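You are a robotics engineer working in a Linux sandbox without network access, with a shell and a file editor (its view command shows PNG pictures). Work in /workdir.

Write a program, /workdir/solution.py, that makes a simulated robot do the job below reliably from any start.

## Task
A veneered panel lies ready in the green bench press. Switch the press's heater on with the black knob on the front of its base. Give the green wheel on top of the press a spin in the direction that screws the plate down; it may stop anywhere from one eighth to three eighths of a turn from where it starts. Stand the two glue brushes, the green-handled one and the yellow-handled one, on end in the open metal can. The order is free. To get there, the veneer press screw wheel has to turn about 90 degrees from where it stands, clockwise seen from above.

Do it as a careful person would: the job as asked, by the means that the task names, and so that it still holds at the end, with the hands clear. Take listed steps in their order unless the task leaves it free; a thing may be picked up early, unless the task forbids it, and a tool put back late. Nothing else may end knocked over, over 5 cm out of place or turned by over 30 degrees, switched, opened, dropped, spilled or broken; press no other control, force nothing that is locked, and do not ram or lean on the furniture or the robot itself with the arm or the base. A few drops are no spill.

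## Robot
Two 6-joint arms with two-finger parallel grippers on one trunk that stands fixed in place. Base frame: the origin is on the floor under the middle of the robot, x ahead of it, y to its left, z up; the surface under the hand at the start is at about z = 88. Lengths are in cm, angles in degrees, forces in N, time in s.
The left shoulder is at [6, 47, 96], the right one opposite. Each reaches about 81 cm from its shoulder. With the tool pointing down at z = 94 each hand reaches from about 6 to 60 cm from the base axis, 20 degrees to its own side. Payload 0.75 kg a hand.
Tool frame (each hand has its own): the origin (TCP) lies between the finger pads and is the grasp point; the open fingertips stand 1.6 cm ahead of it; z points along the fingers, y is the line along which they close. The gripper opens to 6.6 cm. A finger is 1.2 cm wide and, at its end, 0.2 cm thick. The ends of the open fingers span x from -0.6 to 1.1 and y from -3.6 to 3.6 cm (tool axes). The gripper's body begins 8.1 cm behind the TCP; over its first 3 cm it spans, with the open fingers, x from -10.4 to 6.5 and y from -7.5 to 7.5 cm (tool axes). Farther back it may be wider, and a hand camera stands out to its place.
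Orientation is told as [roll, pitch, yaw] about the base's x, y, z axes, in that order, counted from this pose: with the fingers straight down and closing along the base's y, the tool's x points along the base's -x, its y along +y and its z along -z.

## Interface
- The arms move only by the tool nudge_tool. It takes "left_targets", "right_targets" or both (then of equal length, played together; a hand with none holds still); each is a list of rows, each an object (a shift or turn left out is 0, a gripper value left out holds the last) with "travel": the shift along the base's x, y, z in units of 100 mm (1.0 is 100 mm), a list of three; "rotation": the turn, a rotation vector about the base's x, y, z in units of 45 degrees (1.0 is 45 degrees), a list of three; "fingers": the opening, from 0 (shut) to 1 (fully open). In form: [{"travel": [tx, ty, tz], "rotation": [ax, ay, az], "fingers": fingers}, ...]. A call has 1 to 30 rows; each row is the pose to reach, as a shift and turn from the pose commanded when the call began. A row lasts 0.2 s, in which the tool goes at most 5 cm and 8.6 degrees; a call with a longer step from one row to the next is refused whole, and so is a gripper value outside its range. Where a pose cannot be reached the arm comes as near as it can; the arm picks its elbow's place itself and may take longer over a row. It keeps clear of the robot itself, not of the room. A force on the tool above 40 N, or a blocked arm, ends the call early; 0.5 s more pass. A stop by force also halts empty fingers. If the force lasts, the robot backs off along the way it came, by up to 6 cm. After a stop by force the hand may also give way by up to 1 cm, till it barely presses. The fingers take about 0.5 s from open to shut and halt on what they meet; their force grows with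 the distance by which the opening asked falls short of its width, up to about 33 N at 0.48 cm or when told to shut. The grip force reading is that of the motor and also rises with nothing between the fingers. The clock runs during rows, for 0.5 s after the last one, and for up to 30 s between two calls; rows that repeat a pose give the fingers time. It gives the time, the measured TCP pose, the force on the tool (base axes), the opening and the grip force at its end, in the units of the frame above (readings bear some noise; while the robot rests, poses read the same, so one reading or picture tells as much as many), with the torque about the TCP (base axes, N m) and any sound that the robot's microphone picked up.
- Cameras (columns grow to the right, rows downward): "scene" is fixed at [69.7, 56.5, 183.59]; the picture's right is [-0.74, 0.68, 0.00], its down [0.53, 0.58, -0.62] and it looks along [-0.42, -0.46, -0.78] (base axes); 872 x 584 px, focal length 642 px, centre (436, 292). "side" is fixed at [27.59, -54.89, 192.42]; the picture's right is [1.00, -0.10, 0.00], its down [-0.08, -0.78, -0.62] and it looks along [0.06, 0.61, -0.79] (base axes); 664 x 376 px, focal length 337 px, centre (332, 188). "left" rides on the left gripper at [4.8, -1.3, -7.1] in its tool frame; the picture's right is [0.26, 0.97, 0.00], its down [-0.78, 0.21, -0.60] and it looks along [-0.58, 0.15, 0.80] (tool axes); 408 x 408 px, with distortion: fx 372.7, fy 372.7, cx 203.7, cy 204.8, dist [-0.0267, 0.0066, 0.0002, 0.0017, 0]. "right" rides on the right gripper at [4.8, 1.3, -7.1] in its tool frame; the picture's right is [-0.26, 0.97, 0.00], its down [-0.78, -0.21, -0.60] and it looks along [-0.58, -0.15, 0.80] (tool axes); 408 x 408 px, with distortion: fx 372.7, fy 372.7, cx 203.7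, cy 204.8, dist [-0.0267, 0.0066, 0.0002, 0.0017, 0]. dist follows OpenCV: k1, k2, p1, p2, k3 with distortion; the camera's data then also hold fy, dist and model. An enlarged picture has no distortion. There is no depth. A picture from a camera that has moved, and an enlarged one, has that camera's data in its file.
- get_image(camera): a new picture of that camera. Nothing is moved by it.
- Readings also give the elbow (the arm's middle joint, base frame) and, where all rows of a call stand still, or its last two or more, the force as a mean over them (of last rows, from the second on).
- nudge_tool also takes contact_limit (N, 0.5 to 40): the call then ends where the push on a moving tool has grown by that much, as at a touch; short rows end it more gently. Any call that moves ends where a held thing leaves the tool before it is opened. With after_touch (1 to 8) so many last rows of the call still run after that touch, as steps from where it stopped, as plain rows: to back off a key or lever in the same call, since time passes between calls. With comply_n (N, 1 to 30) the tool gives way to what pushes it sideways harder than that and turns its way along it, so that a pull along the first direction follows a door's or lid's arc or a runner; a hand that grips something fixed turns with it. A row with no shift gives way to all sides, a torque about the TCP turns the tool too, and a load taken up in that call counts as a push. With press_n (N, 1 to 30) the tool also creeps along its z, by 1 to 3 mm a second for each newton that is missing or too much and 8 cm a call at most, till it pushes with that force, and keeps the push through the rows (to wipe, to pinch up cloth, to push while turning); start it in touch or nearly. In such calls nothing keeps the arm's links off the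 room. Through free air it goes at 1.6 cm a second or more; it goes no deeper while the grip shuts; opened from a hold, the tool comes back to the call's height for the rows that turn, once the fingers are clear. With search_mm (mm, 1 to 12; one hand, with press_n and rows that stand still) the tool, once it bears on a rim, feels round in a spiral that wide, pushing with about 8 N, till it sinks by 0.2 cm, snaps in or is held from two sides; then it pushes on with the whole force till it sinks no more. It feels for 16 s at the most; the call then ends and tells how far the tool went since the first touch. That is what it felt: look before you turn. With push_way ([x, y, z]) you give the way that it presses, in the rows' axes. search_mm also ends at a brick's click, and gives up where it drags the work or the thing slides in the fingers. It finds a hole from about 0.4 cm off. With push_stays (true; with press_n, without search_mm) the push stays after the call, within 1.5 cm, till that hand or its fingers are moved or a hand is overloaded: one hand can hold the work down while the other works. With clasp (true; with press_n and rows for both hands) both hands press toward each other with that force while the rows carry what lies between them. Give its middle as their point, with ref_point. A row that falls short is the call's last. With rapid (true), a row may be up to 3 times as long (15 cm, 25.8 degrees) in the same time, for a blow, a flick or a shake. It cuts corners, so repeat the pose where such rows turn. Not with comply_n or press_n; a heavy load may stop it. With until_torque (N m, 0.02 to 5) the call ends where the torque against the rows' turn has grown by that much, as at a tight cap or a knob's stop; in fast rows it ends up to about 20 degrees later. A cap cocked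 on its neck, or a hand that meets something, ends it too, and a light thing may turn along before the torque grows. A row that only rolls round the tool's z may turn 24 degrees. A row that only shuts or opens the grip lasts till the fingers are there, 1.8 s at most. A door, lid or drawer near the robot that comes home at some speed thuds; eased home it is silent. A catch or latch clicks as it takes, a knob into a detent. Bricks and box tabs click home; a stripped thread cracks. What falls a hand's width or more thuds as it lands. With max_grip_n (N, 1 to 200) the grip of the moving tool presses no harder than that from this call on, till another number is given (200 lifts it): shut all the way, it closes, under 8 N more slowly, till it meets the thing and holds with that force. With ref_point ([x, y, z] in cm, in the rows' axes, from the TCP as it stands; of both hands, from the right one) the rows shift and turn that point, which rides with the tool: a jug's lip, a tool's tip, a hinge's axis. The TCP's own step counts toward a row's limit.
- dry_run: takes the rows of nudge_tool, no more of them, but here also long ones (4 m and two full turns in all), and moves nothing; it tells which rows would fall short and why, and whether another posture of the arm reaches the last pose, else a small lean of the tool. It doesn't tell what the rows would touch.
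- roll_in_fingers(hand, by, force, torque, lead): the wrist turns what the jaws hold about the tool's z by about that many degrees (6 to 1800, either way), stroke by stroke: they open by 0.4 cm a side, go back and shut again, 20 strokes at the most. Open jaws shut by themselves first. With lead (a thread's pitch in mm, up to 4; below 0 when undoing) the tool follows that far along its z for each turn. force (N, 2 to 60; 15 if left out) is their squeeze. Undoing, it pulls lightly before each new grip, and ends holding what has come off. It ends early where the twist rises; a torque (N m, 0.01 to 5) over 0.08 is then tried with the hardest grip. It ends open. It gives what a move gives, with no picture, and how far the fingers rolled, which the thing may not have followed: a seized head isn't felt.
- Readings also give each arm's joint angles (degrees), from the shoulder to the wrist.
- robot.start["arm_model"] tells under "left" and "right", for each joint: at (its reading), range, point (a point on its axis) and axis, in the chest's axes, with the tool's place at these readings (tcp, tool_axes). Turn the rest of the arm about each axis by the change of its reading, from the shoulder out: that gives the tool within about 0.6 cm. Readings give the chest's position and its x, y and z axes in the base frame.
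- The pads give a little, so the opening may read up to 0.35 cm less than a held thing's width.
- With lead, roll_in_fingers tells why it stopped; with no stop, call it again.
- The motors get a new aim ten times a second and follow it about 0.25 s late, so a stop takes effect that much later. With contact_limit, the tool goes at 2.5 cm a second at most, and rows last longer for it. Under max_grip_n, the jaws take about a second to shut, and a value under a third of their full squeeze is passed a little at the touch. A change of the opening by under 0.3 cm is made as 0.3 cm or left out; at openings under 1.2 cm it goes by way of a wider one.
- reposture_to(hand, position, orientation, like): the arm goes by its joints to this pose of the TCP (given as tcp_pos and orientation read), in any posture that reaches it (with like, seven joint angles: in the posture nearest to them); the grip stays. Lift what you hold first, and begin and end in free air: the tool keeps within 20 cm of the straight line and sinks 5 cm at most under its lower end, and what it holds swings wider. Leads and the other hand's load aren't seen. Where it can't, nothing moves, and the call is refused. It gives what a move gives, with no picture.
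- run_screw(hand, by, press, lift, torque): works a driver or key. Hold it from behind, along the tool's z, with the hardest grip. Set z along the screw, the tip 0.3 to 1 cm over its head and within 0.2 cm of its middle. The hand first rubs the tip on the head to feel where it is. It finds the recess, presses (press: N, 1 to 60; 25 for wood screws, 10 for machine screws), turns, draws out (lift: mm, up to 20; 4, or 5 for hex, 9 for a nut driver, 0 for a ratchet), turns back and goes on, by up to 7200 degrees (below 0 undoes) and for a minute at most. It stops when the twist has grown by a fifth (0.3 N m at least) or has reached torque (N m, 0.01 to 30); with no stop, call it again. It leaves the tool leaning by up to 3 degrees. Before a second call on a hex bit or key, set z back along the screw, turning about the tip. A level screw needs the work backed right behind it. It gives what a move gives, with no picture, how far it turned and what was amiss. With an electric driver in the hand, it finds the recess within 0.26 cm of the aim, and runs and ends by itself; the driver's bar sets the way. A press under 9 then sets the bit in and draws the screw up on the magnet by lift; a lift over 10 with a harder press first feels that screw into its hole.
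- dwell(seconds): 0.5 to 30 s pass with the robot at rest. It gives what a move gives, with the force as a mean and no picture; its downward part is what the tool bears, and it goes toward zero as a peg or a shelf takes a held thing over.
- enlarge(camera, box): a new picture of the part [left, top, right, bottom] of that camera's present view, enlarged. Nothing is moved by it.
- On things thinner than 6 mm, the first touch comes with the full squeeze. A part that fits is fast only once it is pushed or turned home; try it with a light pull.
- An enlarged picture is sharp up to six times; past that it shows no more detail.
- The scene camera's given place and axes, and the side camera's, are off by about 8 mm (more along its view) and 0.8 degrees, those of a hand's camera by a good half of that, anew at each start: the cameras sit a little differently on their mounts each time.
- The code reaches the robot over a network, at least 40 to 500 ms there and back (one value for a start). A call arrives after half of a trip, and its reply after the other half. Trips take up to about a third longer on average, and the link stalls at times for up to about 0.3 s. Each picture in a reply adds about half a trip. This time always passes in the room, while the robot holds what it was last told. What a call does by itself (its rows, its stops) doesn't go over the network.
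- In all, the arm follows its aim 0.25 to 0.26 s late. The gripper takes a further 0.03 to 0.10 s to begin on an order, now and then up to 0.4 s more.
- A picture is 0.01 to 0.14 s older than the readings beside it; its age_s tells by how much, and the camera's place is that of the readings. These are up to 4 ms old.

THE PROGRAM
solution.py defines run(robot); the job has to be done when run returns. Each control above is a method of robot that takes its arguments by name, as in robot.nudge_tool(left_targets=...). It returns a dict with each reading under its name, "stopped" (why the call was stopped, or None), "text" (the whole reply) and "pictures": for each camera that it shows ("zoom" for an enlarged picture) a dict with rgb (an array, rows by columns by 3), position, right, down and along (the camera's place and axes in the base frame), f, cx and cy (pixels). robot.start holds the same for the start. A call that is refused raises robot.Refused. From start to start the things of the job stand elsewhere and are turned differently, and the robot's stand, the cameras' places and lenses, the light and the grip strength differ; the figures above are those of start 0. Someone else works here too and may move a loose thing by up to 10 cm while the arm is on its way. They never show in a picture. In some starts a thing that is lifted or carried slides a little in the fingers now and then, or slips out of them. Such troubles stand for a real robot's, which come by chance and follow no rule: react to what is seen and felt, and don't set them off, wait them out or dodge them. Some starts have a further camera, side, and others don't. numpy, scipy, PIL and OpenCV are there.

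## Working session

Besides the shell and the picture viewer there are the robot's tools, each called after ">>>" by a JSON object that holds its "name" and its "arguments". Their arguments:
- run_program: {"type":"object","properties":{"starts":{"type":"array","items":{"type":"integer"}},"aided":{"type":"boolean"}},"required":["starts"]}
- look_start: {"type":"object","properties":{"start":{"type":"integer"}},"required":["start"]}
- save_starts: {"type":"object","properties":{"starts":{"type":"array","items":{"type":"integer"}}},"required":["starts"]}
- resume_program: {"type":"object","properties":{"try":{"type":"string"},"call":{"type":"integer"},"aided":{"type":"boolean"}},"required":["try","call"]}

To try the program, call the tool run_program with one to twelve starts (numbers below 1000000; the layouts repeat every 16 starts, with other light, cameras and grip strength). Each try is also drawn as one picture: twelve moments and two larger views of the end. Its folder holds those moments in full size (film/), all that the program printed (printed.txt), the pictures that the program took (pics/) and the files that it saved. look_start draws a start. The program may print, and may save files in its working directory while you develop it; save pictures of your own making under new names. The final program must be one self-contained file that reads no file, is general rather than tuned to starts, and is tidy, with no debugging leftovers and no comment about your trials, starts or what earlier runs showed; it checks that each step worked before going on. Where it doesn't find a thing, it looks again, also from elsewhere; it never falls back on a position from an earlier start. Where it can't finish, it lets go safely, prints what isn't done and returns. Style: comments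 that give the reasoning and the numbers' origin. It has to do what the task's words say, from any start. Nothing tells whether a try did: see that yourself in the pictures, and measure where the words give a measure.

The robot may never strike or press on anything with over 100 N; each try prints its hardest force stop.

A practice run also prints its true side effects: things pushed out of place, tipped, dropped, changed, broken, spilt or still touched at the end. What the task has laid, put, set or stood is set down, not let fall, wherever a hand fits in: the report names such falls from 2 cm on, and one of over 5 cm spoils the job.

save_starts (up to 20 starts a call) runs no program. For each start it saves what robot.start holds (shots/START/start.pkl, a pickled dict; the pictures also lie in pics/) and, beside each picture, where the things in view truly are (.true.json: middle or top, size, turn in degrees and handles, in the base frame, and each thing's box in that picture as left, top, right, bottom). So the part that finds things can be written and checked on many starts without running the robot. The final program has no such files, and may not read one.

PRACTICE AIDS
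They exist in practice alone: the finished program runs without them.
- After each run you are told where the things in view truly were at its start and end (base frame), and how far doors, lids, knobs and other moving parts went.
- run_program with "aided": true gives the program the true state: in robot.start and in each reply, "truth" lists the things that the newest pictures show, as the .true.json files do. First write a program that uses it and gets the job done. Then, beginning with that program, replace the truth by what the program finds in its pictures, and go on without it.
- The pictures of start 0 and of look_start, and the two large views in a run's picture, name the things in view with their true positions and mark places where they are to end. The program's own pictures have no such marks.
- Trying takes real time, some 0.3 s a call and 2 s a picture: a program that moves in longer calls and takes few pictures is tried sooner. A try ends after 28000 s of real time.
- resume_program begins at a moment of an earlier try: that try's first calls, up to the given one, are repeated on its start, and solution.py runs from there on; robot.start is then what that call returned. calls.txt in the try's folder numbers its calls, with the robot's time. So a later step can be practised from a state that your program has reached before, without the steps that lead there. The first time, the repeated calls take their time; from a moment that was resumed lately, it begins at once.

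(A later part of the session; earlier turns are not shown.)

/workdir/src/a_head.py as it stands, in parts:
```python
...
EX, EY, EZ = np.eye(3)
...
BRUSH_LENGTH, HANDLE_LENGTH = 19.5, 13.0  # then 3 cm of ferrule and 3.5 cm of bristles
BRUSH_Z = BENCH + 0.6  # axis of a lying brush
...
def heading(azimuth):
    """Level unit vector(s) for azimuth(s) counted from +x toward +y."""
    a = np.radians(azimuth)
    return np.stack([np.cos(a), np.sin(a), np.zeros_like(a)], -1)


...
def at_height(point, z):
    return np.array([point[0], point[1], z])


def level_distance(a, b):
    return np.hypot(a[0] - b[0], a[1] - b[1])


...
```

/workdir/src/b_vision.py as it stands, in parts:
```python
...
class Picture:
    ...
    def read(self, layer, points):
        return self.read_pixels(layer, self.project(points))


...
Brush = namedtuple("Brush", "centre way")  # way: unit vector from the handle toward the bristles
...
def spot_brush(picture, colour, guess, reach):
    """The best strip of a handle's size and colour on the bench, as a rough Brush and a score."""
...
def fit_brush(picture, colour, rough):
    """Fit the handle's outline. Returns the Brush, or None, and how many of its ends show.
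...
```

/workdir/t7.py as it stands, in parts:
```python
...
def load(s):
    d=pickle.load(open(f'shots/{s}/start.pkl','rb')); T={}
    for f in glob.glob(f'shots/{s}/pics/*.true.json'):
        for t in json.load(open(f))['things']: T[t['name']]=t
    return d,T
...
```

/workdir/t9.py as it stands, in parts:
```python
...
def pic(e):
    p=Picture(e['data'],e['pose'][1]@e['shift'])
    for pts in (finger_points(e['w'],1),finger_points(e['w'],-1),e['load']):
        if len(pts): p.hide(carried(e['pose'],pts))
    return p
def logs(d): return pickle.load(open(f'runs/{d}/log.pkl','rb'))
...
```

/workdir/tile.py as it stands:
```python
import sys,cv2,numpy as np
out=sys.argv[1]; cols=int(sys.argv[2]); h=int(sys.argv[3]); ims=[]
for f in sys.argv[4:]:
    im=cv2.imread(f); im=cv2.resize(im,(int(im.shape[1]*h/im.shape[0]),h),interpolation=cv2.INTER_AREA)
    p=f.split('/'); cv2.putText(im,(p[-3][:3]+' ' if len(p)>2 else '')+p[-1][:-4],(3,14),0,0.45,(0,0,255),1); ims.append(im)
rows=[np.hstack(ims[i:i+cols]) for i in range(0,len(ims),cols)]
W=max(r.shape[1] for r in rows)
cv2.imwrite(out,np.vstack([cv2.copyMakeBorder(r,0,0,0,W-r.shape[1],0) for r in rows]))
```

View /workdir/start0/pics/000_scene.png

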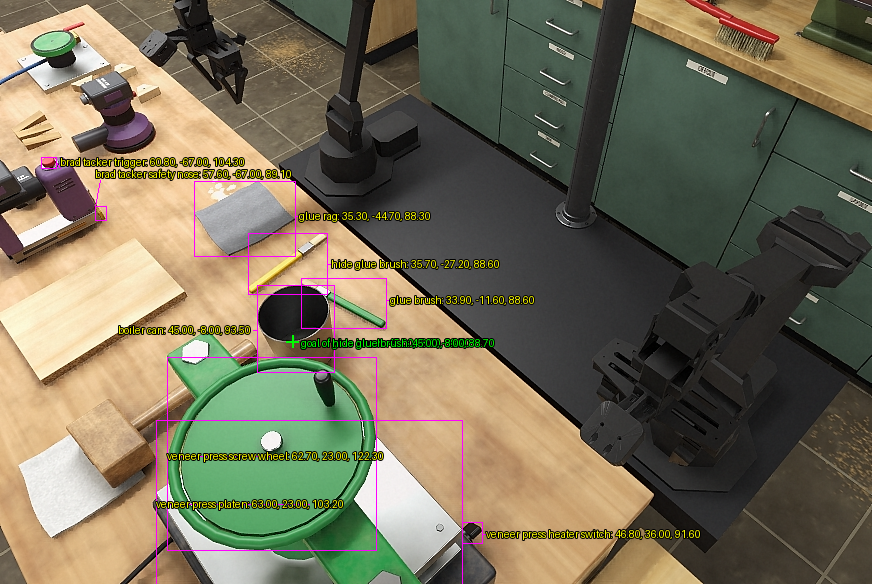

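```bash
cd /workdir && cat tr.sh; ls runs | tail -8; ls runs/016_start9; W=170 ./tr.sh 016_start9 1 200
```

```text
#!/bin/bash
# tr.sh RUN [from] [to]: compact trace
sed -n "/^#${2:-1} /,/^#${3:-9999} /p" runs/$1/trace.txt | grep -v -E "camera_shift|pic (scene|side) $|pic (right|left) $" | sed -E "s/ +/ /g; s/\(\[ ?/[/g; s/\]\)/]/g; s/, / /g; s/ 0\)/)/g; s/stopped in row/row/; s/\(right hand\): //" | cut -c1-${W:-170}
014_start0
015_start0
015_start2
015_start4
016_start0
016_start4
016_start6
016_start9
calls.txt
film
film.png
fit008.jpg
fit010.jpg
fit012.jpg
fit014.jpg
fit020.jpg
fit022.jpg
fit024.jpg
fit026.jpg
fit037.jpg
fit054.jpg
fit056.jpg
fit058.jpg
fit060.jpg
fit062.jpg
fit076.jpg
fit078.jpg
fit080.jpg
fit082.jpg
fit084.jpg
fit086.jpg
fit097.jpg
fit113.jpg
log.pkl
pics
printed.txt
solution.py
trace.txt
#1 pic scene [('g' [55.5 -14.4 88.6] -85.0) ('b' [41.1 -9.3 93.5] -1.0) ('h' [45.0 -32.6 88.6] 177.0)]
 spot_things -> ([72.45 23.38 122.3 ] [40.15 -8.85 99. ])
#3 travel l t2 n1 p [ 30.05 47.04 115.82] F [1 2 1] w 6.59 q [ 0 -19 91 0 109 0] 
#4 travel r t3 n1 p [ 30.02 -47.06 115.87] F [1 0 0] w 6.59 q [ 0 -19 91 0 109 0] 
 spot_things -> ([72.45 23.38 122.3 ] [40.15 -8.85 99. ])
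 spot_brush green -> ([54.39 -14.85 88.6 ] 92 0.4)
 spot_brush green -> ([54.76 -13.37 88.6 ] 96 0.57)
#7 travel r t10 n11 p [ 38.2 -20.03 110.84] F [-12 -12 -9] w 6.59 q [40 6 73 -1 91 6] 
 spot_brush green -> ([55.22 -16.24 88.6 ] 96 0.62)
 fit_brush green -> ([55.88 -16.15 88.08] [-0.11 0.99 -0.01]) (2))| x [ 0.28 -0.46 0.03] on 44/44
 find_can -> [ 41.49 -10.26 98.18]| x [-2.18 -0.35] on 45/45
 spot_brush yellow -> ([53.57 -14.52 88.6 ] -104 0.15)
 plan_grip -> Grip(sign=1 length=14.5 tilt=20 lean=-10 slope=(0.8595254494944288))
#9 travel r t15 n11 p [ 54.92 -31.93 103.73] F [-11 -2 -2] w 6.59 q [ 9 24 64 20 83 -90] 
 spot_brush green -> ([54.54 -15.72 88.6 ] 96 0.6)
 fit_brush green -> ([54.85 -15.63 88.12] [-0.08 0.99 -0.07]) (2))| x [-1.11 -4.24 0.03] on 44/44
#11 pick_brush r t17 n6 p [ 54.37 -24.48 97.09] F [3 0 6] w 5.00 q [ 18 26 74 19 67 -84] 
 fit_brush green -> ([55.04 -15.61 88.31] [-0.09 0.99 -0.06]) (1))| x [0.32 0.75 0. ] on 38/38
#13 pick_brush r t19 n4 p [ 54.46 -20.6 91.49] F [-18 -8 0] w 5.00 q [ 23 33 73 18 61 -81] 
#14 pic right [('g' [50.6 -12.1 88.6] -88.0) ('b' [41.1 -9.3 93.5] -1.0) ('h' [45.0 -32.6 88.6] 177.0)]
 fit_brush green -> (None (0))| x [0. 0. 0.] on 0/37
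#15 pick_brush r t21 n5 p [ 54.43 -30.94 102.38] F [ 0 1 -9] w 5.00 q [ 11 23 67 19 80 -87] 
TROUBLE it does not lie where it was seen
#16 travel r t24 n16 p [ 30.29 -47. 118.23] F [13 2 10] w 6.59 q [ 2 -17 84 -3 114 0] 
 spot_things -> ([72.45 23.38 122.3 ] [40.15 -8.85 99. ])
 spot_brush yellow -> ([43.34 -32.13 88.6 ] -4 0.7)
 spot_brush yellow -> ([44.55 -31.9  88.6 ] 0 0.58)
#19 travel r t30 n5 p [ 29.34 -33.7 114.12] F [0 0 8] w 6.59 q [ 30 -16 91 0 104 9] 
 spot_brush yellow -> ([44.98 -34.25 88.6 ] -4 0.49)
 fit_brush yellow -> ([44.92 -34.5  88.61] [1.  -0.08 -0.02]) (2))| x [-0.34 -1.41 0.02] on 44/44
 find_can -> None| x [0.02 5.72] on 12/56
 spot_brush green -> ([49.73 -14.28 88.6 ] 92 0.59)
 plan_grip -> Grip(sign=1 length=14.5 tilt=30 lean=0 slope=(1.1035540501027943))
#21 travel r t34 n7 p [ 26.08 -32.7 104.45] F [6 9 6] w 6.59 q [ 56 -33 128 -26 73 65] 
 spot_brush yellow -> ([45.66 -33.63 88.6 ] -4 0.42)
 fit_brush yellow -> ([45.61 -34.07 89.22] [1.  -0.08 0.01]) (2))| x [-0.48 0.35 0.01] on 44/44
#23 pick_brush r t36 n6 p [ 35.31 -33.34 97.68] F [-2 0 4] w 5.00 q [ 37 -19 131 -27 46 57] 
 fit_brush yellow -> ([45.42 -33.46 88.55] [1.  -0.07 0.02]) (1))| x [ 0.62 0.59 -0. ] on 35/35
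#25 pick_brush r t38 n4 p [ 40.07 -33.38 91.66] F [-11 -5 1] w 5.00 q [ 31 -4 130 -30 34 56] 
 fit_brush yellow -> ([45.44 -33.02 88.43] [1.  -0.06 0.01]) (1))| x [ 0.37 -0.27 -0. ] on 35/35
#27 settle r t40 n2 p [ 40.51 -32.91 91.44] F [-10 -7 2] w 5.00 q [ 31 -3 129 -31 34 57] 
#28 feel_down r t42 n8 p [ 40.96 -32.45 89.92] F [-4 1 20] w 5.02 q [ 31 0 130 -36 29 64] press_n=6 
#29 feel_down r t44 n8 p [ 40.94 -32.43 89.9 ] F [-6 0 13] w 5.05 q [ 31 -1 130 -36 29 64] press_n=6 
#30 set_fingers r t46 n3 p [ 40.99 -33.02 89.87] F [-6 -6 12] w 2.78 q [ 31 -1 130 -36 30 63] 
#31 feel_down r t48 n8 p [ 40.99 -33.03 89.87] F [-5 -6 12] w 2.78 q [ 31 -1 130 -36 30 63] press_n=6 
#32 set_fingers r t49 n3 p [ 41.02 -32.99 89.86] F [-6 -5 8] w 1.51 q [ 31 -1 130 -36 29 63] 
#33 pic right [('g' [50.6 -12.1 88.6] -88.0) ('b' [41.1 -9.3 93.5] -1.0) ('h' [45.0 -33.0 88.6] 177.0 1)]
#34 pick_brush r t52 n9 p [ 40.06 -32.31 100.61] F [ 2 0 -10] w 1.51 q [ 32 -10 116 -21 53 45] 
#35 pic right [('g' [50.6 -12.1 88.6] -88.0) ('b' [41.1 -9.3 93.5] -1.0) ('h' [44.1 -32.2 99.3] 177.0 2)]
 look_past_brush yellow -> (30 30)
#36 travel r t56 n18 p [ 37.53 -25.43 118.91] F [-12 -1 -8] w 1.51 q [ 10 2 78 54 101 94] 
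#37 pic right [('g' [50.6 -12.1 88.6] -88.0) ('b' [41.1 -9.3 93.5] -1.0) ('h' [37.5 -24.6 115.0] 131.0 85)]
 look_past_brush yellow -> (30 30)
 find_can -> [ 40.16 -10.61 97.76]| x [-3.4 0.69] on 58/59
#38 stand_brush r t58 n6 p [ 36.91 -10.07 117.26] F [-14 -10 -10] w 1.51 q [ 33 9 70 46 80 100] 
#39 pic right [('g' [50.6 -12.1 88.6] -88.0) ('b' [41.1 -9.3 93.5] -1.0) ('h' [37.6 -9.2 113.6] 161.0 81)]
 look_past_brush yellow -> (30 30)
 over_can -> True
#40 stand_brush r t62 n11 p [ 37. -9.71 106.54] F [7 4 5] w 1.51 q [34 9 91 50 65 83] 
#41 feel_down r t64 n8 p [ 36.85 -9.73 104.53] F [2 1 7] w 1.51 q [34 9 94 51 62 79] press_n=6 
#42 feel_down r t66 n8 p [ 36.87 -9.73 102.07] F [2 0 8] w 1.51 q [34 11 98 53 59 75] press_n=6 
#43 feel_down r t68 n8 p [ 36.76 -9.56 101.82] F [ 4 2 11] w 1.51 q [34 11 98 55 59 73] press_n=6 
#44 feel_down r t70 n8 p [ 36.75 -9.53 101.8 ] F [ 4 2 12] w 1.51 q [34 11 98 55 58 73] press_n=6 
#45 pic right [('g' [50.6 -12.1 88.6] -88.0) ('b' [41.1 -9.3 93.5] -1.0) ('h' [38.0 -8.9 97.9] 160.0 79)]
 look_past_brush yellow -> (30 30)
 over_can -> True
#46 set_fingers r t72 n3 p [ 36.7 -9.59 101.19] F [1 1 4] w 2.40 q [34 11 99 55 58 73] 
#47 set_fingers r t74 n3 p [ 36.72 -9.73 101.01] F [-3 -2 4] w 3.59 q [34 11 99 54 58 73] 
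#48 set_fingers r t75 n3 p [ 36.75 -9.73 101.03] F [-2 -2 0] w 5.00 q [34 11 99 54 58 73] 
#49 set_fingers r t77 n3 p [ 36.76 -9.75 101.01] F [-2 -1 -1] w 6.59 q [34 11 99 54 58 73] 
#50 pic right [('g' [50.6 -12.1 88.6] -88.0) ('b' [41.1 -9.3 93.5] -1.0) ('h' [39.4 -8.0 96.1] 159.0 49)]
#51 let_go r t78 n3 p [35.48 -9.97 99.84] F [15 9 -1] w 6.59 q [ 34 10 103 56 57 72] 
#52 let_go r t81 n10 p [ 36.21 -15.14 114.58] F [ 0 0 -8] w 6.59 q [27 1 87 49 77 87] 
#53 travel r t83 n7 p [ 39.72 -21.96 125.23] F [ 2 1 -5] w 6.59 q [ 22 -7 73 33 77 138] 
 find_can -> [ 40.48 -10.74 97.75]| x [-4.02 1.17] on 69/72
 find_standing yellow -> [36.31 -8.63 96.46] [-0.33 -0.04 0.94])
 find_standing green -> None
#55 travel r t89 n24 p [ 36.43 -19.42 114.98] F [-9 -9 -9] w 6.59 q [ 41 17 50 2 116 5] 
 spot_brush green -> ([50.64 -20.63 88.6 ] -88 0.52)
 fit_brush green -> ([53.92 -20.86 83.55] [-0.03 -0.99 0.12]) (2))| x [-3.81 7.19 0.09] on 42/44
 find_can -> [ 41.57 -10.51 98.23]| x [-2.57 -0.78] on 56/56
 plan_grip -> Grip(sign=-1 length=14.5 tilt=0 lean=0 slope=(0.47278456090290455))
#57 travel r t93 n9 p [ 53.37 -31.03 100.45] F [2 2 6] w 6.59 q [ 18 30 57 0 93 -70] 
 spot_brush green -> ([50.7  -13.21 88.6 ] 92 0.58)
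 fit_brush green -> ([50.74 -20.47 89.05] [0.02 -1.  0.05]) (2))| x [-0.8 2.63 0.03] on 44/44
#59 pick_brush r t95 n3 p [ 51.03 -27.19 95.65] F [20 8 3] w 5.00 q [ 24 30 67 0 85 -67] 
 fit_brush green -> ([50.72 -20.27 89. ] [0.02 -1.  0.06]) (2))| x [0.23 0.67 0.02] on 44/44
#61 pick_brush r t96 n2 p [ 50.83 -24.69 94.17] F [7 3 5] w 5.00 q [ 27 30 70 0 79 -65] 
 fit_brush green -> ([50.74 -19.93 88.9 ] [0.03 -1.  0.06]) (2))| x [0.06 0. 0.02] on 44/44
#63 settle r t98 n3 p [ 50.8 -24.47 92.68] F [0 0 5] w 5.00 q [ 27 31 71 0 78 -65] 
#64 settle r t99 n2 p [ 50.63 -24.42 91.84] F [-19 -12 -2] w 5.00 q [ 27 32 70 0 78 -64] 
#65 settle r t100 n2 p [ 50.75 -24.23 92.02] F [-16 -7 -3] w 5.00 q [ 27 32 70 0 78 -65] 
#66 feel_down r t102 n8 p [ 51.02 -24.12 90.28] F [3 2 6] w 5.00 q [ 27 33 72 0 74 -65] press_n=6 
#67 feel_down r t104 n8 p [ 51. -24.15 89.6 ] F [-4 -2 8] w 5.05 q [ 27 33 73 0 73 -65] press_n=6 
#68 feel_down r t106 n8 p [ 51. -24.15 89.6 ] F [ 0 0 10] w 5.05 q [ 27 33 73 0 73 -65] press_n=6 
#69 set_fingers r t108 n3 p [ 50.77 -24.14 89.55] F [-9 -4 9] w 2.75 q [ 27 33 73 0 74 -65] 
#70 feel_down r t110 n8 p [ 50.78 -24.14 89.55] F [-8 -4 9] w 2.78 q [ 27 33 73 0 74 -65] press_n=6 
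#71 set_fingers r t112 n3 p [ 50.72 -24.11 89.52] F [-2 -1 12] w 0.00 q [ 27 33 73 0 74 -65] 
#73 set_fingers r t114 n3 p [ 50.73 -24.16 89.57] F [-2 -1 -1] w 4.97 q [ 27 33 73 0 74 -64] 
#74 pick_brush r t115 n4 p [ 51.2 -24.44 100.44] F [-3 -1 -8] w 4.97 q [ 26 33 52 0 97 -65] 
TROUBLE the fingers missed it
#75 travel r t118 n10 p [ 41.28 -23.17 114.31] F [ 3 2 -6] w 6.56 q [ 35 20 47 -3 115 5] 
 spot_brush green -> ([50.4  -13.81 88.6 ] 92 0.65)
 fit_brush green -> ([50.42 -13.75 88.96] [-0.03 1.  -0.01]) (1))| x [-0.54 -0.54 0.01] on 38/38
#77 travel r t120 n2 p [ 37.75 -18.73 113.91] F [19 17 16] w 6.56 q [ 42 17 51 0 111 5] 
 spot_brush green -> ([50.49 -14.27 88.6 ] 92 0.51)
 fit_brush green -> ([54.14 -14.5  82.69] [-0.04 1.  -0. ]) (1))| x [ 0.14 -0.18 0.1 ] on 41/44
#79 travel r t122 n5 p [ 41.76 -24.22 113.86] F [19 12 13] w 6.56 q [ 32 17 52 2 111 -34] 
 spot_brush green -> ([50.28 -13.82 88.6 ] 92 0.66)
 fit_brush green -> ([50.81 -13.6  87.59] [-0.01 1.  -0.04]) (2))| x [-1.2 -2.33 0.03] on 44/44
 find_can -> [ 41.44 -10.17 97.99]| x [-2.35 -0. ] on 42/42
 plan_grip -> Grip(sign=1 length=14.5 tilt=20 lean=0 slope=(0.8595254494944288))
#81 travel r t126 n6 p [ 50.5 -29.54 105.17] F [4 1 7] w 6.56 q [ 13 19 68 20 87 -78] 
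 spot_brush green -> ([50.  -13.45 88.6 ] 92 0.61)
 fit_brush green -> ([49.97 -13.51 88.2 ] [-0.03 1.  -0.08]) (2))| x [-0.35 -4.76 0.03] on 44/44
#83 pick_brush r t129 n6 p [ 50.23 -22.49 96.79] F [-1 -1 4] w 4.97 q [ 22 25 74 20 74 -75] 
 fit_brush green -> ([50.16 -13.73 88.54] [-0.04 1.  -0.06]) (1))| x [0.44 1.29 0.01] on 38/38
#85 pick_brush r t130 n3 p [ 49.92 -18.57 91.88] F [-17 -10 -2] w 4.97 q [ 26 31 74 20 68 -72] 
 fit_brush green -> ([50.35 -13.25 88.36] [-0.03 1.  -0.06]) (1))| x [-0.16 -0.12 -0. ] on 37/37
#87 settle r t131 n2 p [ 50.52 -18.13 91.74] F [-17 -10 -1] w 4.97 q [ 26 32 73 19 68 -72] 
#88 feel_down r t134 n8 p [ 50.93 -17.95 89.74] F [4 2 5] w 4.97 q [ 26 34 74 20 64 -73] press_n=6 
#89 feel_down r t136 n8 p [ 51.01 -17.96 89.57] F [-4 -4 9] w 5.02 q [ 26 34 74 20 64 -73] press_n=6 
#90 set_fingers r t137 n3 p [ 50.91 -17.91 89.51] F [ 2 -1 10] w 2.67 q [ 26 34 74 20 64 -73] 
#91 feel_down r t140 n8 p [ 50.92 -17.92 89.51] F [ 0 -1 10] w 2.70 q [ 26 34 75 20 64 -73] press_n=6 
#92 set_fingers r t141 n3 p [ 50.92 -17.87 89.49] F [ 6 1 11] w 1.51 q [ 26 34 75 20 64 -74] 
#93 pic right [('g' [50.8 -12.0 88.6] -88.0 1) ('b' [41.1 -9.3 93.5] -1.0) ('h' [39.4 -8.0 96.1] 159.0 49)]
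#94 pick_brush r t144 n9 p [ 50.59 -18.01 99.81] F [ 0 0 -9] w 1.51 q [ 26 32 57 18 86 -66] 
#95 pic right [('g' [50.2 -12.1 98.9] -87.0 3) ('b' [41.1 -9.3 93.5] -1.0) ('h' [39.4 -8.0 96.1] 159.0 49)]
 look_past_brush green -> (20 20)
#96 travel r t150 n28 p [ 34.44 -25.06 119.76] F [15 3 8] w 1.51 q [ 11 -9 90 53 92 104] 
#97 pic right [('g' [34.5 -25.1 114.5] 94.0 79) ('b' [41.1 -9.3 93.5] -1.0) ('h' [39.4 -8.0 96.1] 159.0 49)]
 look_past_brush green -> (20 20)
 find_can -> [ 40.16 -10.32 97.36]| x [-2.63 1.3 ] on 58/62
#98 stand_brush r t152 n6 p [ 42.98 -11.8 118.32] F [2 0 6] w 1.51 q [ 24 10 78 68 71 105] 
#99 pic right [('g' [42.9 -10.4 113.4] -52.0 95) ('b' [41.1 -9.3 93.5] -1.0) ('h' [39.4 -8.0 96.1] 159.0 49)]
 look_past_brush green -> (20 20)
 over_can -> True
#100 stand_brush r t156 n12 p [ 43.76 -11.28 106.71] F [3 0 6] w 1.51 q [24 16 93 77 65 84] 
#101 feel_down r t158 n8 p [ 43.68 -11.23 105.15] F [ 4 -1 6] w 1.51 q [24 17 95 78 65 81] press_n=6 
#102 feel_down r t160 n8 p [ 43.69 -11.18 103.42] F [2 0 9] w 1.51 q [24 18 97 80 64 77] press_n=6 
#103 feel_down r t162 n8 p [ 43.7 -11.16 103.41] F [ 3 0 11] w 1.51 q [24 18 97 81 64 77] press_n=6 
#104 pic right [('g' [43.8 -10.0 98.2] -40.0 94) ('b' [40.8 -9.2 93.5] 0.0) ('h' [37.4 -7.5 97.2] 162.0 62)]
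 look_past_brush green -> (20 20)
 over_can -> True
#105 set_fingers r t164 n3 p [ 43.69 -11.2 102.56] F [2 0 5] w 2.40 q [24 19 97 80 64 77] 
#106 set_fingers r t165 n3 p [ 43.62 -11.21 102.47] F [2 2 5] w 3.59 q [24 19 97 80 64 76] 
#107 set_fingers r t167 n3 p [ 43.61 -11.2 102.37] F [-4 -2 4] w 5.00 q [24 19 97 80 64 76] 
#108 set_fingers r t168 n3 p [ 43.6 -11.19 102.35] F [-5 -2 3] w 6.59 q [24 19 97 80 64 76] 
#109 pic right [('g' [42.0 -13.2 97.5] -104.0 114) ('b' [40.8 -9.2 93.5] 0.0) ('h' [37.4 -7.5 97.2] 162.0 62)]
#110 let_go r t170 n4 p [ 45.9 -11.05 102.93] F [-16 -5 -1] w 6.59 q [23 22 92 79 65 79] 
#111 let_go r t172 n9 p [ 47.5 -17.47 112.47] F [ 1 1 -9] w 6.59 q [14 17 81 72 78 94] 
#112 travel r t174 n6 p [ 39.79 -21.67 125.66] F [ 2 0 -8] w 6.59 q [ 22 -6 71 34 78 137] 
#113 pic right [('g' [42.6 -10.6 96.2] -53.0 130) ('b' [40.7 -9.3 93.5] 4.0) ('h' [38.0 -9.7 96.4] 158.0 51)]
 find_can -> [ 40.05 -10.77 97.76]| x [-3.94 1.04] on 65/72
 find_standing yellow -> [35.55 -10.39 96.36] [-0.36 -0.01 0.93])
 find_standing green -> [43.4  -13.42 95.97] [-0.14 0.43 -0.89])
#114 travel r t179 n19 p [ 29.66 -47.34 117.23] F [13 0 9] w 6.59 q [ -2 -17 86 2 114 -3] 
```

```bash
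cd /workdir && cat t9.py | head -40; python3 tile.py my/t.png 3 408 runs/016_start9/fit056.jpg runs/016_start9/fit058.jpg runs/016_start9/fit060.jpg
```

```text
exec(open('tv.py').read())
exec(open('src/c_arm.py').read())
def pic(e):
    p=Picture(e['data'],e['pose'][1]@e['shift'])
    for pts in (finger_points(e['w'],1),finger_points(e['w'],-1),e['load']):
        if len(pts): p.hide(carried(e['pose'],pts))
    return p
def logs(d): return pickle.load(open(f'runs/{d}/log.pkl','rb'))
if __name__=='__main__':
  L=logs('014_start0')
  for h in (0.75,0.79,0.83,0.87):
    HANDLE_HALF['yellow']=h; o=''
    for e in L:
        if e['n'] in (62,64,66,68):
            b,ends=fit_brush(pic(e),'yellow',Brush(np.array([35.4,-27.7,89]),heading(187)) if e['n']>62 else Brush(np.array([37.2,-29,88.6]),heading(184)))
            o+=str(b.centre)+' %.3f '%fit_outline.last[0][5]
    print(h,o)
  # bench edge
  import meas
  for s in (0,2,5,15):
    c=meas.cam(f'shots/{s}/pics/000_scene') if False else None
  c=meas.cam('start0/pics/000_scene')
  for u in ((280,165),(650,495),(60,8),(490,583)):
    r=meas.ray(c,u); print(c['position']+r*(88-c['position'][2])/r[2])
```

View /workdir/my/t.png

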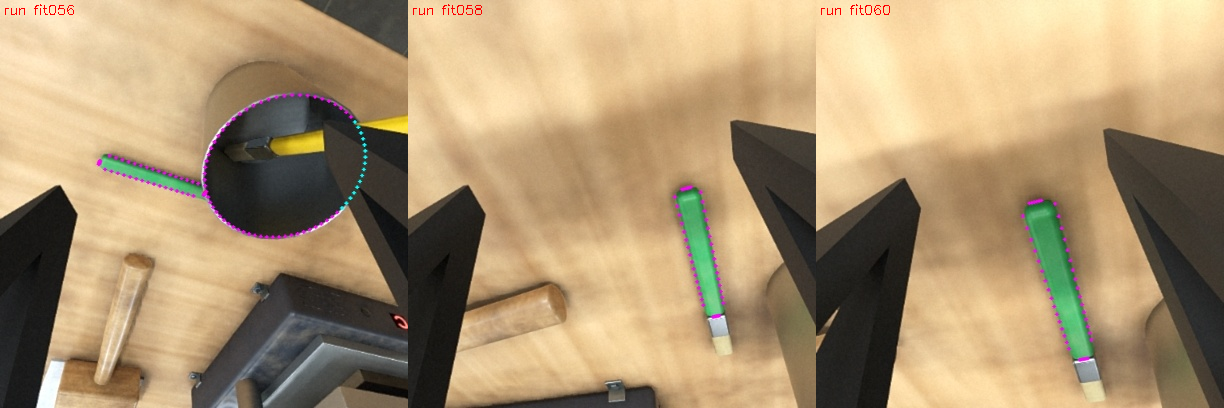

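```bash
cd /workdir && cat tv.py | head -30; cat > t16.py <<'E'
exec(open('t9.py').read().split("if __name__")[0])
import glob,os
def fer(picture,brush,sign):
    along=np.linspace(0.5,2.5,9)[:,None]
    end=brush.centre+(HANDLE_LENGTH-BRUSH_LENGTH/2)*brush.way if sign>0 else brush.centre-BRUSH_LENGTH/2*brush.way
    P=end+0.4*EZ+sign*along*brush.way
    aside=2.0*np.cross(EZ,brush.way)
    m=picture.read('warm',P); f=np.fmax(picture.read('warm',P+aside),picture.read('warm',P-aside))
    return np.nanmedian(f-m), np.nanmedian(m)
import warnings; warnings.simplefilter('ignore')
out=[]
for d in sorted(glob.glob('runs/01[3-6]_*')):
    if not os.path.exists(d+'/log.pkl'): continue
    o=[]
    for e in logs(d[5:]):
        if e.get('by') not in ('survey_brush','pick_brush') or e['w']<4: continue
        p=pic(e)
        for c,n in (('green','glue brush'),('yellow','hide glue brush')):
            t=e['truth'].get(n)
            if not t or t['centre'][2]>89.5: continue
            r,s=spot_brush(p,c,at_height(t['centre'],BRUSH_Z),4)
            if s<0.25: continue
            w=-heading(t['yaw'])
            if r.way@w<0: r=Brush(r.centre-6.5*r.way,-r.way); fl='F'
            else: fl=''
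            b,ends=fit_brush(p,c,r)
            if b is None: continue
            o.append('%d%s%s e%d z%.0f %.2f/%.2f'%(e['n'],c[0],fl,ends,b.centre[2],fer(p,b,1)[0],fer(p,b,-1)[0]))
    print(d[5:],' | '.join(o))
E
python3 t16.py
```

```text
import pickle,sys,time
for f in ('a_head','b_vision'): exec(open(f'src/{f}.py').read())
DRAW=[]
_fit=fit_outline
def fit_outline(picture,layer,model,spread,reaches,least):
    x,found=_fit(picture,layer,model,spread,reaches,least)
    P,T,r=model(x); P=P+np.reshape(r,(-1,1))*unit(np.cross(P-picture.eye,T))
    im=np.array(picture.data['rgb'])[:,:,::-1].copy(); m=np.isnan(picture.layers['bright']); im[m]=im[m]*0.6+np.array([70,0,0])
    for u,f in zip(picture.project(P),found):
        if not np.isnan(u[0]): cv2.circle(im,tuple((u*16).astype(int).tolist()),22,(255,255,0) if np.isnan(f) else (255,0,255) if f else (0,0,255),-1,cv2.LINE_AA,4)
    DRAW.append(im); fit_outline.last=(x,found); return x,found
def show(cols=6,h=260,out='my/t.png'):
    ims=[cv2.resize(i,(h,h),interpolation=cv2.INTER_AREA) for i in DRAW]
    ims+=[np.zeros((h,h,3),np.uint8)]*(-len(ims)%cols); cv2.imwrite(out,np.vstack([np.hstack(ims[i:i+cols]) for i in range(0,len(ims),cols)]))
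def handpic(e,mount,side):
    pose=e['R' if side=='right' else 'L']; w=e['wR' if side=='right' else 'wL']
    p=Picture(e['cam'],pose[1]@mount)
    for s in (1,-1): p.hide(carried(pose,finger_points(w,s)))
    return p
np.set_printoptions(precision=2,suppress=True,linewidth=200)
013_start15 
013_start2 
013_start5 
014_start0 8g e2 z88 0.43/0.03 | 8y e2 z89 0.50/nan | 10g e2 z88 0.47/-0.01 | 12g e2 z88 0.43/-0.02 | 14g e2 z88 0.52/-0.02 | 23g e2 z88 0.41/0.02 | 23y e2 z90 0.46/0.01 | 25g e2 z88 0.44/0.01 | 27g e2 z88 0.42/-0.02 | 29g e2 z88 0.52/-0.01 | 37g e2 z88 0.41/0.02 | 37y e2 z90 0.46/0.00 | 39g e2 z88 0.46/0.01 | 41g e2 z88 0.49/-0.02 | 43g e2 z88 0.51/-0.02 | 62y e2 z89 0.48/0.01 | 64y e2 z91 0.44/0.03 | 66y e2 z89 0.46/0.03 | 68y e2 z89 0.52/0.04
015_start0 8g e2 z88 0.44/0.03 | 8y e2 z89 0.50/nan | 10g e2 z88 0.47/-0.00 | 12g e2 z88 0.42/-0.02 | 14g e2 z88 0.52/-0.01 | 37y e2 z89 0.48/0.00 | 39y e2 z91 0.44/0.03 | 41y e2 z89 0.48/0.02 | 43y e2 z88 0.53/0.04 | 50y e2 z89 0.51/0.01 | 52y e2 z90 0.45/0.02 | 54y e2 z89 0.47/0.04 | 59y e2 z90 0.47/0.03 | 61y e2 z91 0.45/0.04 | 63y e2 z89 0.48/0.04 | 65y e2 z88 0.55/0.03
015_start2 8g e2 z89 0.50/0.03 | 8y e1 z89 nan/0.00 | 10g e2 z89 0.48/0.03 | 10y e2 z88 0.63/0.03 | 12g e2 z89 0.45/-0.02 | 12y e1 z88 0.60/nan | 14gF e2 z89 0.43/-0.09 | 14y e1 z85 0.50/nan | 37y e2 z89 0.41/0.03 | 39y e2 z89 0.50/-0.00 | 41y e1 z89 0.49/nan | 43y e1 z89 0.48/nan
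015_start4 8g e2 z89 0.50/0.02 | 8y e1 z89 0.52/nan | 10g e1 z90 0.53/nan | 10y e2 z89 0.50/0.06 | 12g e1 z90 0.53/nan | 14g e1 z90 0.56/nan | 14yF e0 z88 nan/nan | 22g e2 z89 0.49/0.05 | 22y e2 z88 0.50/0.02 | 24g e2 z88 0.50/0.05 | 24y e2 z87 0.46/-0.05 | 26y e1 z87 0.42/-0.06 | 28yF e2 z87 0.39/-0.03
016_start0 8g e2 z88 0.44/0.02 | 8y e2 z89 0.49/nan | 10g e2 z88 0.46/-0.01 | 12g e2 z88 0.42/-0.02 | 14g e1 z87 0.21/0.01 | 17y e2 z89 0.49/0.01 | 19y e2 z90 0.45/0.03 | 21y e2 z89 0.48/0.03 | 23y e2 z88 0.52/0.03 | 53g e2 z88 0.51/0.01 | 55g e1 z89 0.49/nan | 58g e2 z88 0.52/0.00 | 60g e1 z89 0.49/nan | 63g e2 z88 0.52/-0.00 | 65g e1 z89 0.48/nan
016_start4 8g e2 z89 0.50/0.02 | 8y e1 z89 0.52/nan | 10g e1 z90 0.53/nan | 10y e1 z89 0.49/0.06 | 12g e1 z90 0.53/nan | 14g e1 z90 0.55/nan | 29y e2 z88 0.50/0.01 | 31y e1 z88 0.49/-0.04 | 33y e1 z88 0.47/nan | 35yF e1 z89 0.44/nan | 70g e2 z88 0.00/0.09 | 72g e2 z88 0.52/0.03 | 74g e2 z87 0.55/0.04 | 112g e2 z88 0.55/0.02 | 114g e2 z88 0.48/0.02 | 116g e2 z88 0.47/0.02 | 118g e2 z88 0.49/0.03 | 154g e2 z88 0.47/0.02 | 156g e2 z88 0.47/0.02 | 158g e2 z88 0.48/0.01 | 160g e2 z88 0.50/0.02
016_start6 8g e2 z89 0.49/0.03 | 8y e1 z89 0.48/nan | 10g e2 z89 0.45/0.09 | 10y e1 z89 0.43/nan | 12g e2 z89 0.49/0.10 | 14g e2 z89 0.55/0.12 | 45y e2 z89 0.44/0.01 | 47y e2 z89 0.42/0.00 | 51yF e1 z89 0.35/nan
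016_start9 8g e2 z88 0.56/-0.05 | 10g e2 z88 0.53/-0.03 | 12g e1 z89 0.55/nan | 20g e0 z88 nan/0.04 | 20y e2 z89 0.48/0.03 | 22y e2 z89 0.37/-0.03 | 24yF e1 z89 0.35/nan | 26y e1 z89 0.32/nan | 56g e2 z83 0.37/0.02 | 58g e2 z88 0.55/0.02 | 60g e2 z88 0.55/-0.00 | 62g e2 z88 0.57/0.02 | 76g e1 z89 nan/0.01 | 78g e2 z83 0.40/0.02 | 80g e2 z88 0.57/0.01 | 82g e2 z88 0.57/0.01 | 84g e1 z89 0.58/nan | 86g e1 z88 0.59/nan
```

```bash
cd /workdir && cat > t17.py <<'E'
exec(open('t9.py').read().split("if __name__")[0])
import glob,os
for d in sorted(glob.glob('runs/01[4-6]_*')):
    if not os.path.exists(d+'/log.pkl'): continue
    last={}
    for e in logs(d[5:]):
        can=np.array(e['truth']['boiler can']['centre'])
        for n in ('glue brush','hide glue brush'):
            t=e['truth'].get(n)
            if not t or not 94<t['centre'][2]<100 or level_distance(t['centre'],can)>7 or t.get('tilt',0)<30: continue
            c=np.array(t['centre']); up=heading(t['yaw'])*np.cos(np.radians(t['tilt']))+EZ*np.sin(np.radians(t['tilt']))
            key=(tuple(t['centre']),t['tilt'])
            if last.get(n)==key: continue
            last[n]=key
            f=c-9.75*up-can; m=f+up*(10.5/up[2])
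            print(d[5:],e['n'],e['by'][:8],n[:4],'lean',abs(90-t['tilt']),'foot',f[:2].round(1),'z %.1f'%(f[2]+can[2]),'mouth',m[:2].round(1),'w',e['w'],'y',e['pose'][1][:2,1].round(1))
E
python3 t17.py; python3 - <<'E'
import json
for t in json.load(open('/workdir/shots/0/pics/000_scene.true.json')):
    if 'brush' in t['name'] or 'can' in t['name']: print(t)
E
```

```text
014_start0 54 stand_br glue lean 1 foot [2.3 2.9] z 88.5 mouth [2.3 3.1] w 1.52 y [ 0.2 -1. ]
014_start0 56 stand_br glue lean 0 foot [2.3 3.6] z 88.3 mouth [2.3 3.6] w 2.63 y [ 0.2 -1. ]
014_start0 60 stand_br glue lean 37 foot [ 3.8 -0.6] z 88.7 mouth [-2.8  3.8] w 6.59 y [ 0.2 -1. ]
015_start0 26 stand_br glue lean 4 foot [2.7 1.6] z 88.3 mouth [2.4 2.2] w 1.52 y [ 0.2 -0.9]
015_start0 31 stand_br glue lean 0 foot [2.  3.6] z 88.0 mouth [2.  3.6] w 6.59 y [ 0.2 -0.9]
015_start0 35 see_into glue lean 27 foot [ 2.4 -1. ] z 87.9 mouth [-1.   3.1] w 6.59 y [-0.7  0.7]
015_start2 26 stand_br glue lean 21 foot [-0.  -3.3] z 88.3 mouth [-2.8 -0.3] w 1.47 y [1. 0.]
015_start2 31 stand_br glue lean 38 foot [ 1.3 -3.5] z 88.6 mouth [-3.4  3.2] w 6.57 y [1. 0.]
015_start2 54 stand_br glue lean 28 foot [-0.2 -0.9] z 88.7 mouth [-2.2  4.3] w 1.47 y [ 0.3 -1. ]
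015_start2 54 stand_br hide lean 4 foot [ 0.4 -2.3] z 89.0 mouth [ 0.9 -2.7] w 1.47 y [ 0.3 -1. ]
015_start2 59 stand_br glue lean 32 foot [ 0.3 -1.7] z 88.6 mouth [-2.1  4.4] w 6.57 y [ 0.2 -1. ]
015_start2 59 stand_br hide lean 36 foot [-2.  -3.1] z 88.6 mouth [4.3 1.3] w 6.57 y [ 0.2 -1. ]
015_start4 41 stand_br hide lean 7 foot [-2.5  3.9] z 88.2 mouth [-1.6  2.9] w 1.5 y [ 0.4 -0.9]
015_start4 46 stand_br hide lean 8 foot [-3.2  4.2] z 88.0 mouth [-2.1  3.2] w 6.59 y [ 0.4 -0.9]
016_start0 41 look_pas hide lean 15 foot [ 6.6 -0. ] z 88.6 mouth [3.8 0. ] w 1.66 y [ 0.2 -1. ]
016_start0 46 let_go hide lean 19 foot [7.6 0.5] z 88.6 mouth [4.  0.3] w 6.59 y [ 0.2 -1. ]
016_start4 55 look_pas hide lean 8 foot [-2.4  4.4] z 88.2 mouth [-1.5  3.2] w 1.5 y [ 0.1 -1. ]
016_start4 60 let_go hide lean 9 foot [-2.9  4.7] z 88.2 mouth [-1.8  3.4] w 6.59 y [ 0.1 -1. ]
016_start4 195 look_pas glue lean 1 foot [-3.2  0.3] z 88.5 mouth [-3.3  0.2] w 1.54 y [0.9 0.4]
016_start4 195 look_pas hide lean 9 foot [-2.9  4.8] z 88.2 mouth [-1.8  3.5] w 1.54 y [0.9 0.4]
016_start4 200 let_go glue lean 1 foot [-4.1 -0.1] z 88.4 mouth [-4.2 -0.2] w 6.59 y [0.9 0.4]
016_start6 33 look_pas glue lean 2 foot [-0.   2.4] z 88.2 mouth [-0.1  2.7] w 1.48 y [ 0.1 -0.9]
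016_start6 38 let_go glue lean 0 foot [-0.4  2.9] z 87.2 mouth [-0.4  2.9] w 6.59 y [ 0.1 -0.9]
016_start6 43 see_into glue lean 7 foot [-0.2  0.9] z 86.7 mouth [-0.5  2.2] w 6.59 y [ 0.8 -0.5]
016_start6 70 look_pas hide lean 1 foot [1.8 2.6] z 88.4 mouth [1.8 2.4] w 1.48 y [ 0.1 -1. ]
016_start6 75 let_go glue lean 7 foot [-0.2  1.3] z 87.0 mouth [-0.4  2.6] w 6.55 y [ 0.1 -1. ]
016_start6 75 let_go hide lean 0 foot [1.9 3.4] z 88.5 mouth [1.9 3.4] w 6.55 y [ 0.1 -1. ]
016_start6 80 see_into glue lean 0 foot [-1.9  1.3] z 86.7 mouth [-1.9  1.3] w 6.55 y [ 0.9 -0.5]
016_start6 80 see_into hide lean 41 foot [-3.3  7.8] z 88.7 mouth [ 1.  -0.2] w 6.55 y [ 0.9 -0.5]
016_start9 45 look_pas hide lean 11 foot [-1.4 -0.2] z 88.3 mouth [-3.3  0.5] w 1.51 y [0.9 0.3]
016_start9 50 let_go hide lean 41 foot [ 4.3 -1. ] z 88.7 mouth [-4.2  2.3] w 6.59 y [0.9 0.3]
016_start9 104 look_pas glue lean 4 foot [ 3.5 -1.2] z 88.5 mouth [ 3.  -0.8] w 1.51 y [1. 0.]
016_start9 104 look_pas hide lean 28 foot [1.  0.3] z 88.6 mouth [-4.4  2. ] w 1.51 y [1. 0.]
016_start9 109 let_go glue lean 24 foot [ 0.2 -7.8] z 88.6 mouth [ 1.4 -3.3] w 6.59 y [1. 0.]
016_start9 113 see_into glue lean 40 foot [ 5.7 -6.3] z 88.7 mouth [0.4 0.7] w 6.59 y [ 0.9 -0.4]
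016_start9 113 see_into hide lean 39 foot [ 3.  -2.7] z 88.8 mouth [-4.9  0.5] w 6.59 y [ 0.9 -0.4]Traceback (most recent call last):
  File "<stdin>", line 3, in <module>
TypeError: string indices must be integers, not 'str'
```

```bash
cd /workdir && cat > t17.py <<'E'
exec(open('t9.py').read().split("if __name__")[0])
import glob,os
L=logs('016_start6')
for e in L:
    if e['n'] in (33,38,43): print(e['n'],e['truth']['glue brush'])
print(L[0]['truth']['boiler can'])
E
python3 t17.py; python3 tile.py my/t.png 4 380 runs/016_start6/pics/0{33,38,70,75}_right.png runs/016_start9/pics/{045,050,104,109}_right.png 2>&1 | tail -1; ls runs/016_start6/pics | tr '\n' ' '
```

```text
33 {'name': 'glue brush', 'centre': [47.7, -10.6, 97.9], 'size': [19.5, 1.6, 1.2], 'yaw': -75.0, 'tilt': 92, 'foot_top_z': [88.4, 107.5]}
38 {'name': 'glue brush', 'centre': [47.4, -10.4, 97.0], 'size': [19.5, 1.6, 1.2], 'yaw': -77.0, 'tilt': 90, 'foot_top_z': [88.4, 105.5]}
43 {'name': 'glue brush', 'centre': [47.3, -11.2, 96.4], 'size': [19.5, 1.6, 1.2], 'yaw': -76.0, 'tilt': 97, 'foot_top_z': [88.4, 104.3]}
{'name': 'boiler can', 'centre': [47.8, -13.3, 93.5], 'size': [12.0, 11.4, 11.0], 'yaw': 0.0, 'tilt': 0, 'foot_top_z': [88.0, 99.0]}
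AttributeError: 'NoneType' object has no attribute 'shape'
000_left.json 000_left.png 000_right.json 000_right.png 000_scene.json 000_scene.png 000_side.json 000_side.png 001_scene.json 001_scene.png 002_side.json 002_side.png 005_scene.json 005_scene.png 006_side.json 006_side.png 009_right.json 009_right.png 011_right.json 011_right.png 014_right.json 014_right.png 017_right.json 017_right.png 027_right.json 027_right.png 029_right.json 029_right.png 033_right.json 033_right.png 035_right.json 035_right.png 042_right.json 042_right.png 048_right.json 048_right.png 055_right.json 055_right.png 059_right.json 059_right.png 062_right.json 062_right.png 064_right.json 064_right.png 067_right.json 067_right.png 075_right.json 075_right.png 078_right.json 078_right.png 082_right.json 082_right.png 084_right.json 084_right.png 091_right.json 091_right.png 097_right.json 097_right.png 103_right.json 103_right.png 
```

```bash
cd /workdir && cat > t17.py <<'E'
exec(open('t9.py').read().split("if __name__")[0])
import glob,os
for d in sorted(glob.glob('runs/%s_*'%(sys.argv[1] if len(sys.argv)>1 else '01[4-6]'))):
    if not os.path.exists(d+'/log.pkl'): continue
    last={}
    for e in logs(d[5:]):
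        if 'boiler can' not in e['truth']: continue
        can=np.array(e['truth']['boiler can']['centre'])
        for n in ('glue brush','hide glue brush'):
            t=e['truth'].get(n)
            if not t or not 94<t['centre'][2]<100 or level_distance(t['centre'],can)>7 or t.get('tilt',0)<30: continue
            c=np.array(t['centre'])
            key=(tuple(t['centre']),t['tilt'])
            if last.get(n)==key: continue
            last[n]=key
            h=t['foot_top_z'][1]-t['foot_top_z'][0]
            print(d[5:],e['n'],e['by'][:8],n[:4],'lean %.0f'%np.degrees(np.arccos(min(1,(h-0.1)/19.5))),'tilt',t['tilt'],'yaw',t['yaw'],'c',(c-can)[:2].round(1),t['foot_top_z'],'w',e['w'])
E
python3 t17.py
```

```text
014_start0 54 stand_br glue lean 6 tilt 91 yaw -76.0 c [2.3 3.1] [88.4, 107.9] w 1.52
014_start0 56 stand_br glue lean 8 tilt 90 yaw -79.0 c [2.3 3.6] [88.4, 107.8] w 2.63
014_start0 60 stand_br glue lean 34 tilt 127 yaw -34.0 c [-1.1  2.7] [88.4, 104.6] w 6.59
015_start0 26 stand_br glue lean 10 tilt 94 yaw -63.0 c [2.4 2.2] [88.4, 107.7] w 1.52
015_start0 31 stand_br glue lean 18 tilt 90 yaw -64.0 c [2.  3.6] [88.4, 107.0] w 6.59
015_start0 35 see_into glue lean 33 tilt 117 yaw -50.0 c [-0.4  2.4] [88.4, 104.8] w 6.59
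015_start2 26 stand_br glue lean 23 tilt 69 yaw 133.0 c [-2.4 -0.7] [88.4, 106.5] w 1.47
015_start2 31 stand_br glue lean 35 tilt 52 yaw 125.0 c [-2.1  1.4] [88.3, 104.3] w 6.57
015_start2 54 stand_br glue lean 25 tilt 62 yaw 111.0 c [-1.8  3.4] [88.4, 106.2] w 1.47
015_start2 54 stand_br hide lean 0 tilt 86 yaw -41.0 c [ 0.9 -2.7] [88.9, 108.6] w 1.47
015_start2 59 stand_br glue lean 28 tilt 58 yaw 111.0 c [-1.6  3.1] [88.3, 105.6] w 6.57
015_start2 59 stand_br hide lean 34 tilt 54 yaw 35.0 c [2.7 0.2] [88.3, 104.6] w 6.57
015_start4 41 stand_br hide lean 14 tilt 97 yaw 134.0 c [-1.7  3. ] [88.4, 107.4] w 1.5
015_start4 46 stand_br hide lean 19 tilt 98 yaw 136.0 c [-2.2  3.3] [88.4, 106.9] w 6.59
016_start0 41 look_pas hide lean 12 tilt 75 yaw 179.0 c [4.1 0. ] [88.4, 107.6] w 1.66
016_start0 46 let_go hide lean 15 tilt 71 yaw -176.0 c [4.4 0.3] [88.4, 107.3] w 6.59
016_start4 55 look_pas hide lean 13 tilt 98 yaw 128.0 c [-1.6  3.3] [88.4, 107.5] w 1.5
016_start4 60 let_go hide lean 15 tilt 99 yaw 129.0 c [-1.9  3.5] [88.4, 107.3] w 6.59
016_start4 195 look_pas glue lean 6 tilt 91 yaw 37.0 c [-3.3  0.2] [88.4, 107.9] w 1.54
016_start4 195 look_pas hide lean 15 tilt 99 yaw 130.0 c [-1.9  3.6] [88.4, 107.3] w 1.54
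016_start4 200 let_go glue lean 10 tilt 91 yaw 30.0 c [-4.2 -0.2] [88.4, 107.7] w 6.59
016_start6 33 look_pas glue lean 13 tilt 92 yaw -75.0 c [-0.1  2.7] [88.4, 107.5] w 1.48
016_start6 38 let_go glue lean 29 tilt 90 yaw -77.0 c [-0.4  2.9] [88.4, 105.5] w 6.59
016_start6 43 see_into glue lean 36 tilt 97 yaw -76.0 c [-0.5  2.1] [88.4, 104.3] w 6.59
016_start6 70 look_pas hide lean 8 tilt 91 yaw 102.0 c [1.8 2.4] [88.4, 107.8] w 1.48
016_start6 75 let_go glue lean 43 tilt 97 yaw -79.0 c [-0.4  2.5] [89.5, 103.8] w 6.55
016_start6 75 let_go hide lean 17 tilt 90 yaw 98.0 c [1.9 3.4] [88.9, 107.6] w 6.55
016_start6 80 see_into glue lean 35 tilt 90 yaw -59.0 c [-1.9  1.3] [88.4, 104.4] w 6.55
016_start6 80 see_into hide lean 37 tilt 131 yaw 118.0 c [-0.3  2.2] [88.3, 103.9] w 6.55
016_start9 45 look_pas hide lean 13 tilt 79 yaw 160.0 c [-3.1  0.4] [88.4, 107.5] w 1.51
016_start9 50 let_go hide lean 37 tilt 49 yaw 159.0 c [-1.7  1.3] [88.3, 103.9] w 6.59
016_start9 104 look_pas glue lean 0 tilt 94 yaw -40.0 c [ 3.  -0.8] [88.4, 108.0] w 1.51
016_start9 104 look_pas hide lean 26 tilt 62 yaw 162.0 c [-3.4  1.7] [88.4, 106.1] w 1.51
016_start9 109 let_go glue lean 21 tilt 114 yaw -104.0 c [ 1.2 -4. ] [88.4, 106.7] w 6.59
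016_start9 113 see_into glue lean 37 tilt 130 yaw -53.0 c [ 1.9 -1.3] [88.3, 104.0] w 6.59
016_start9 113 see_into hide lean 35 tilt 51 yaw 158.0 c [-2.7 -0.4] [88.3, 104.4] w 6.59
```

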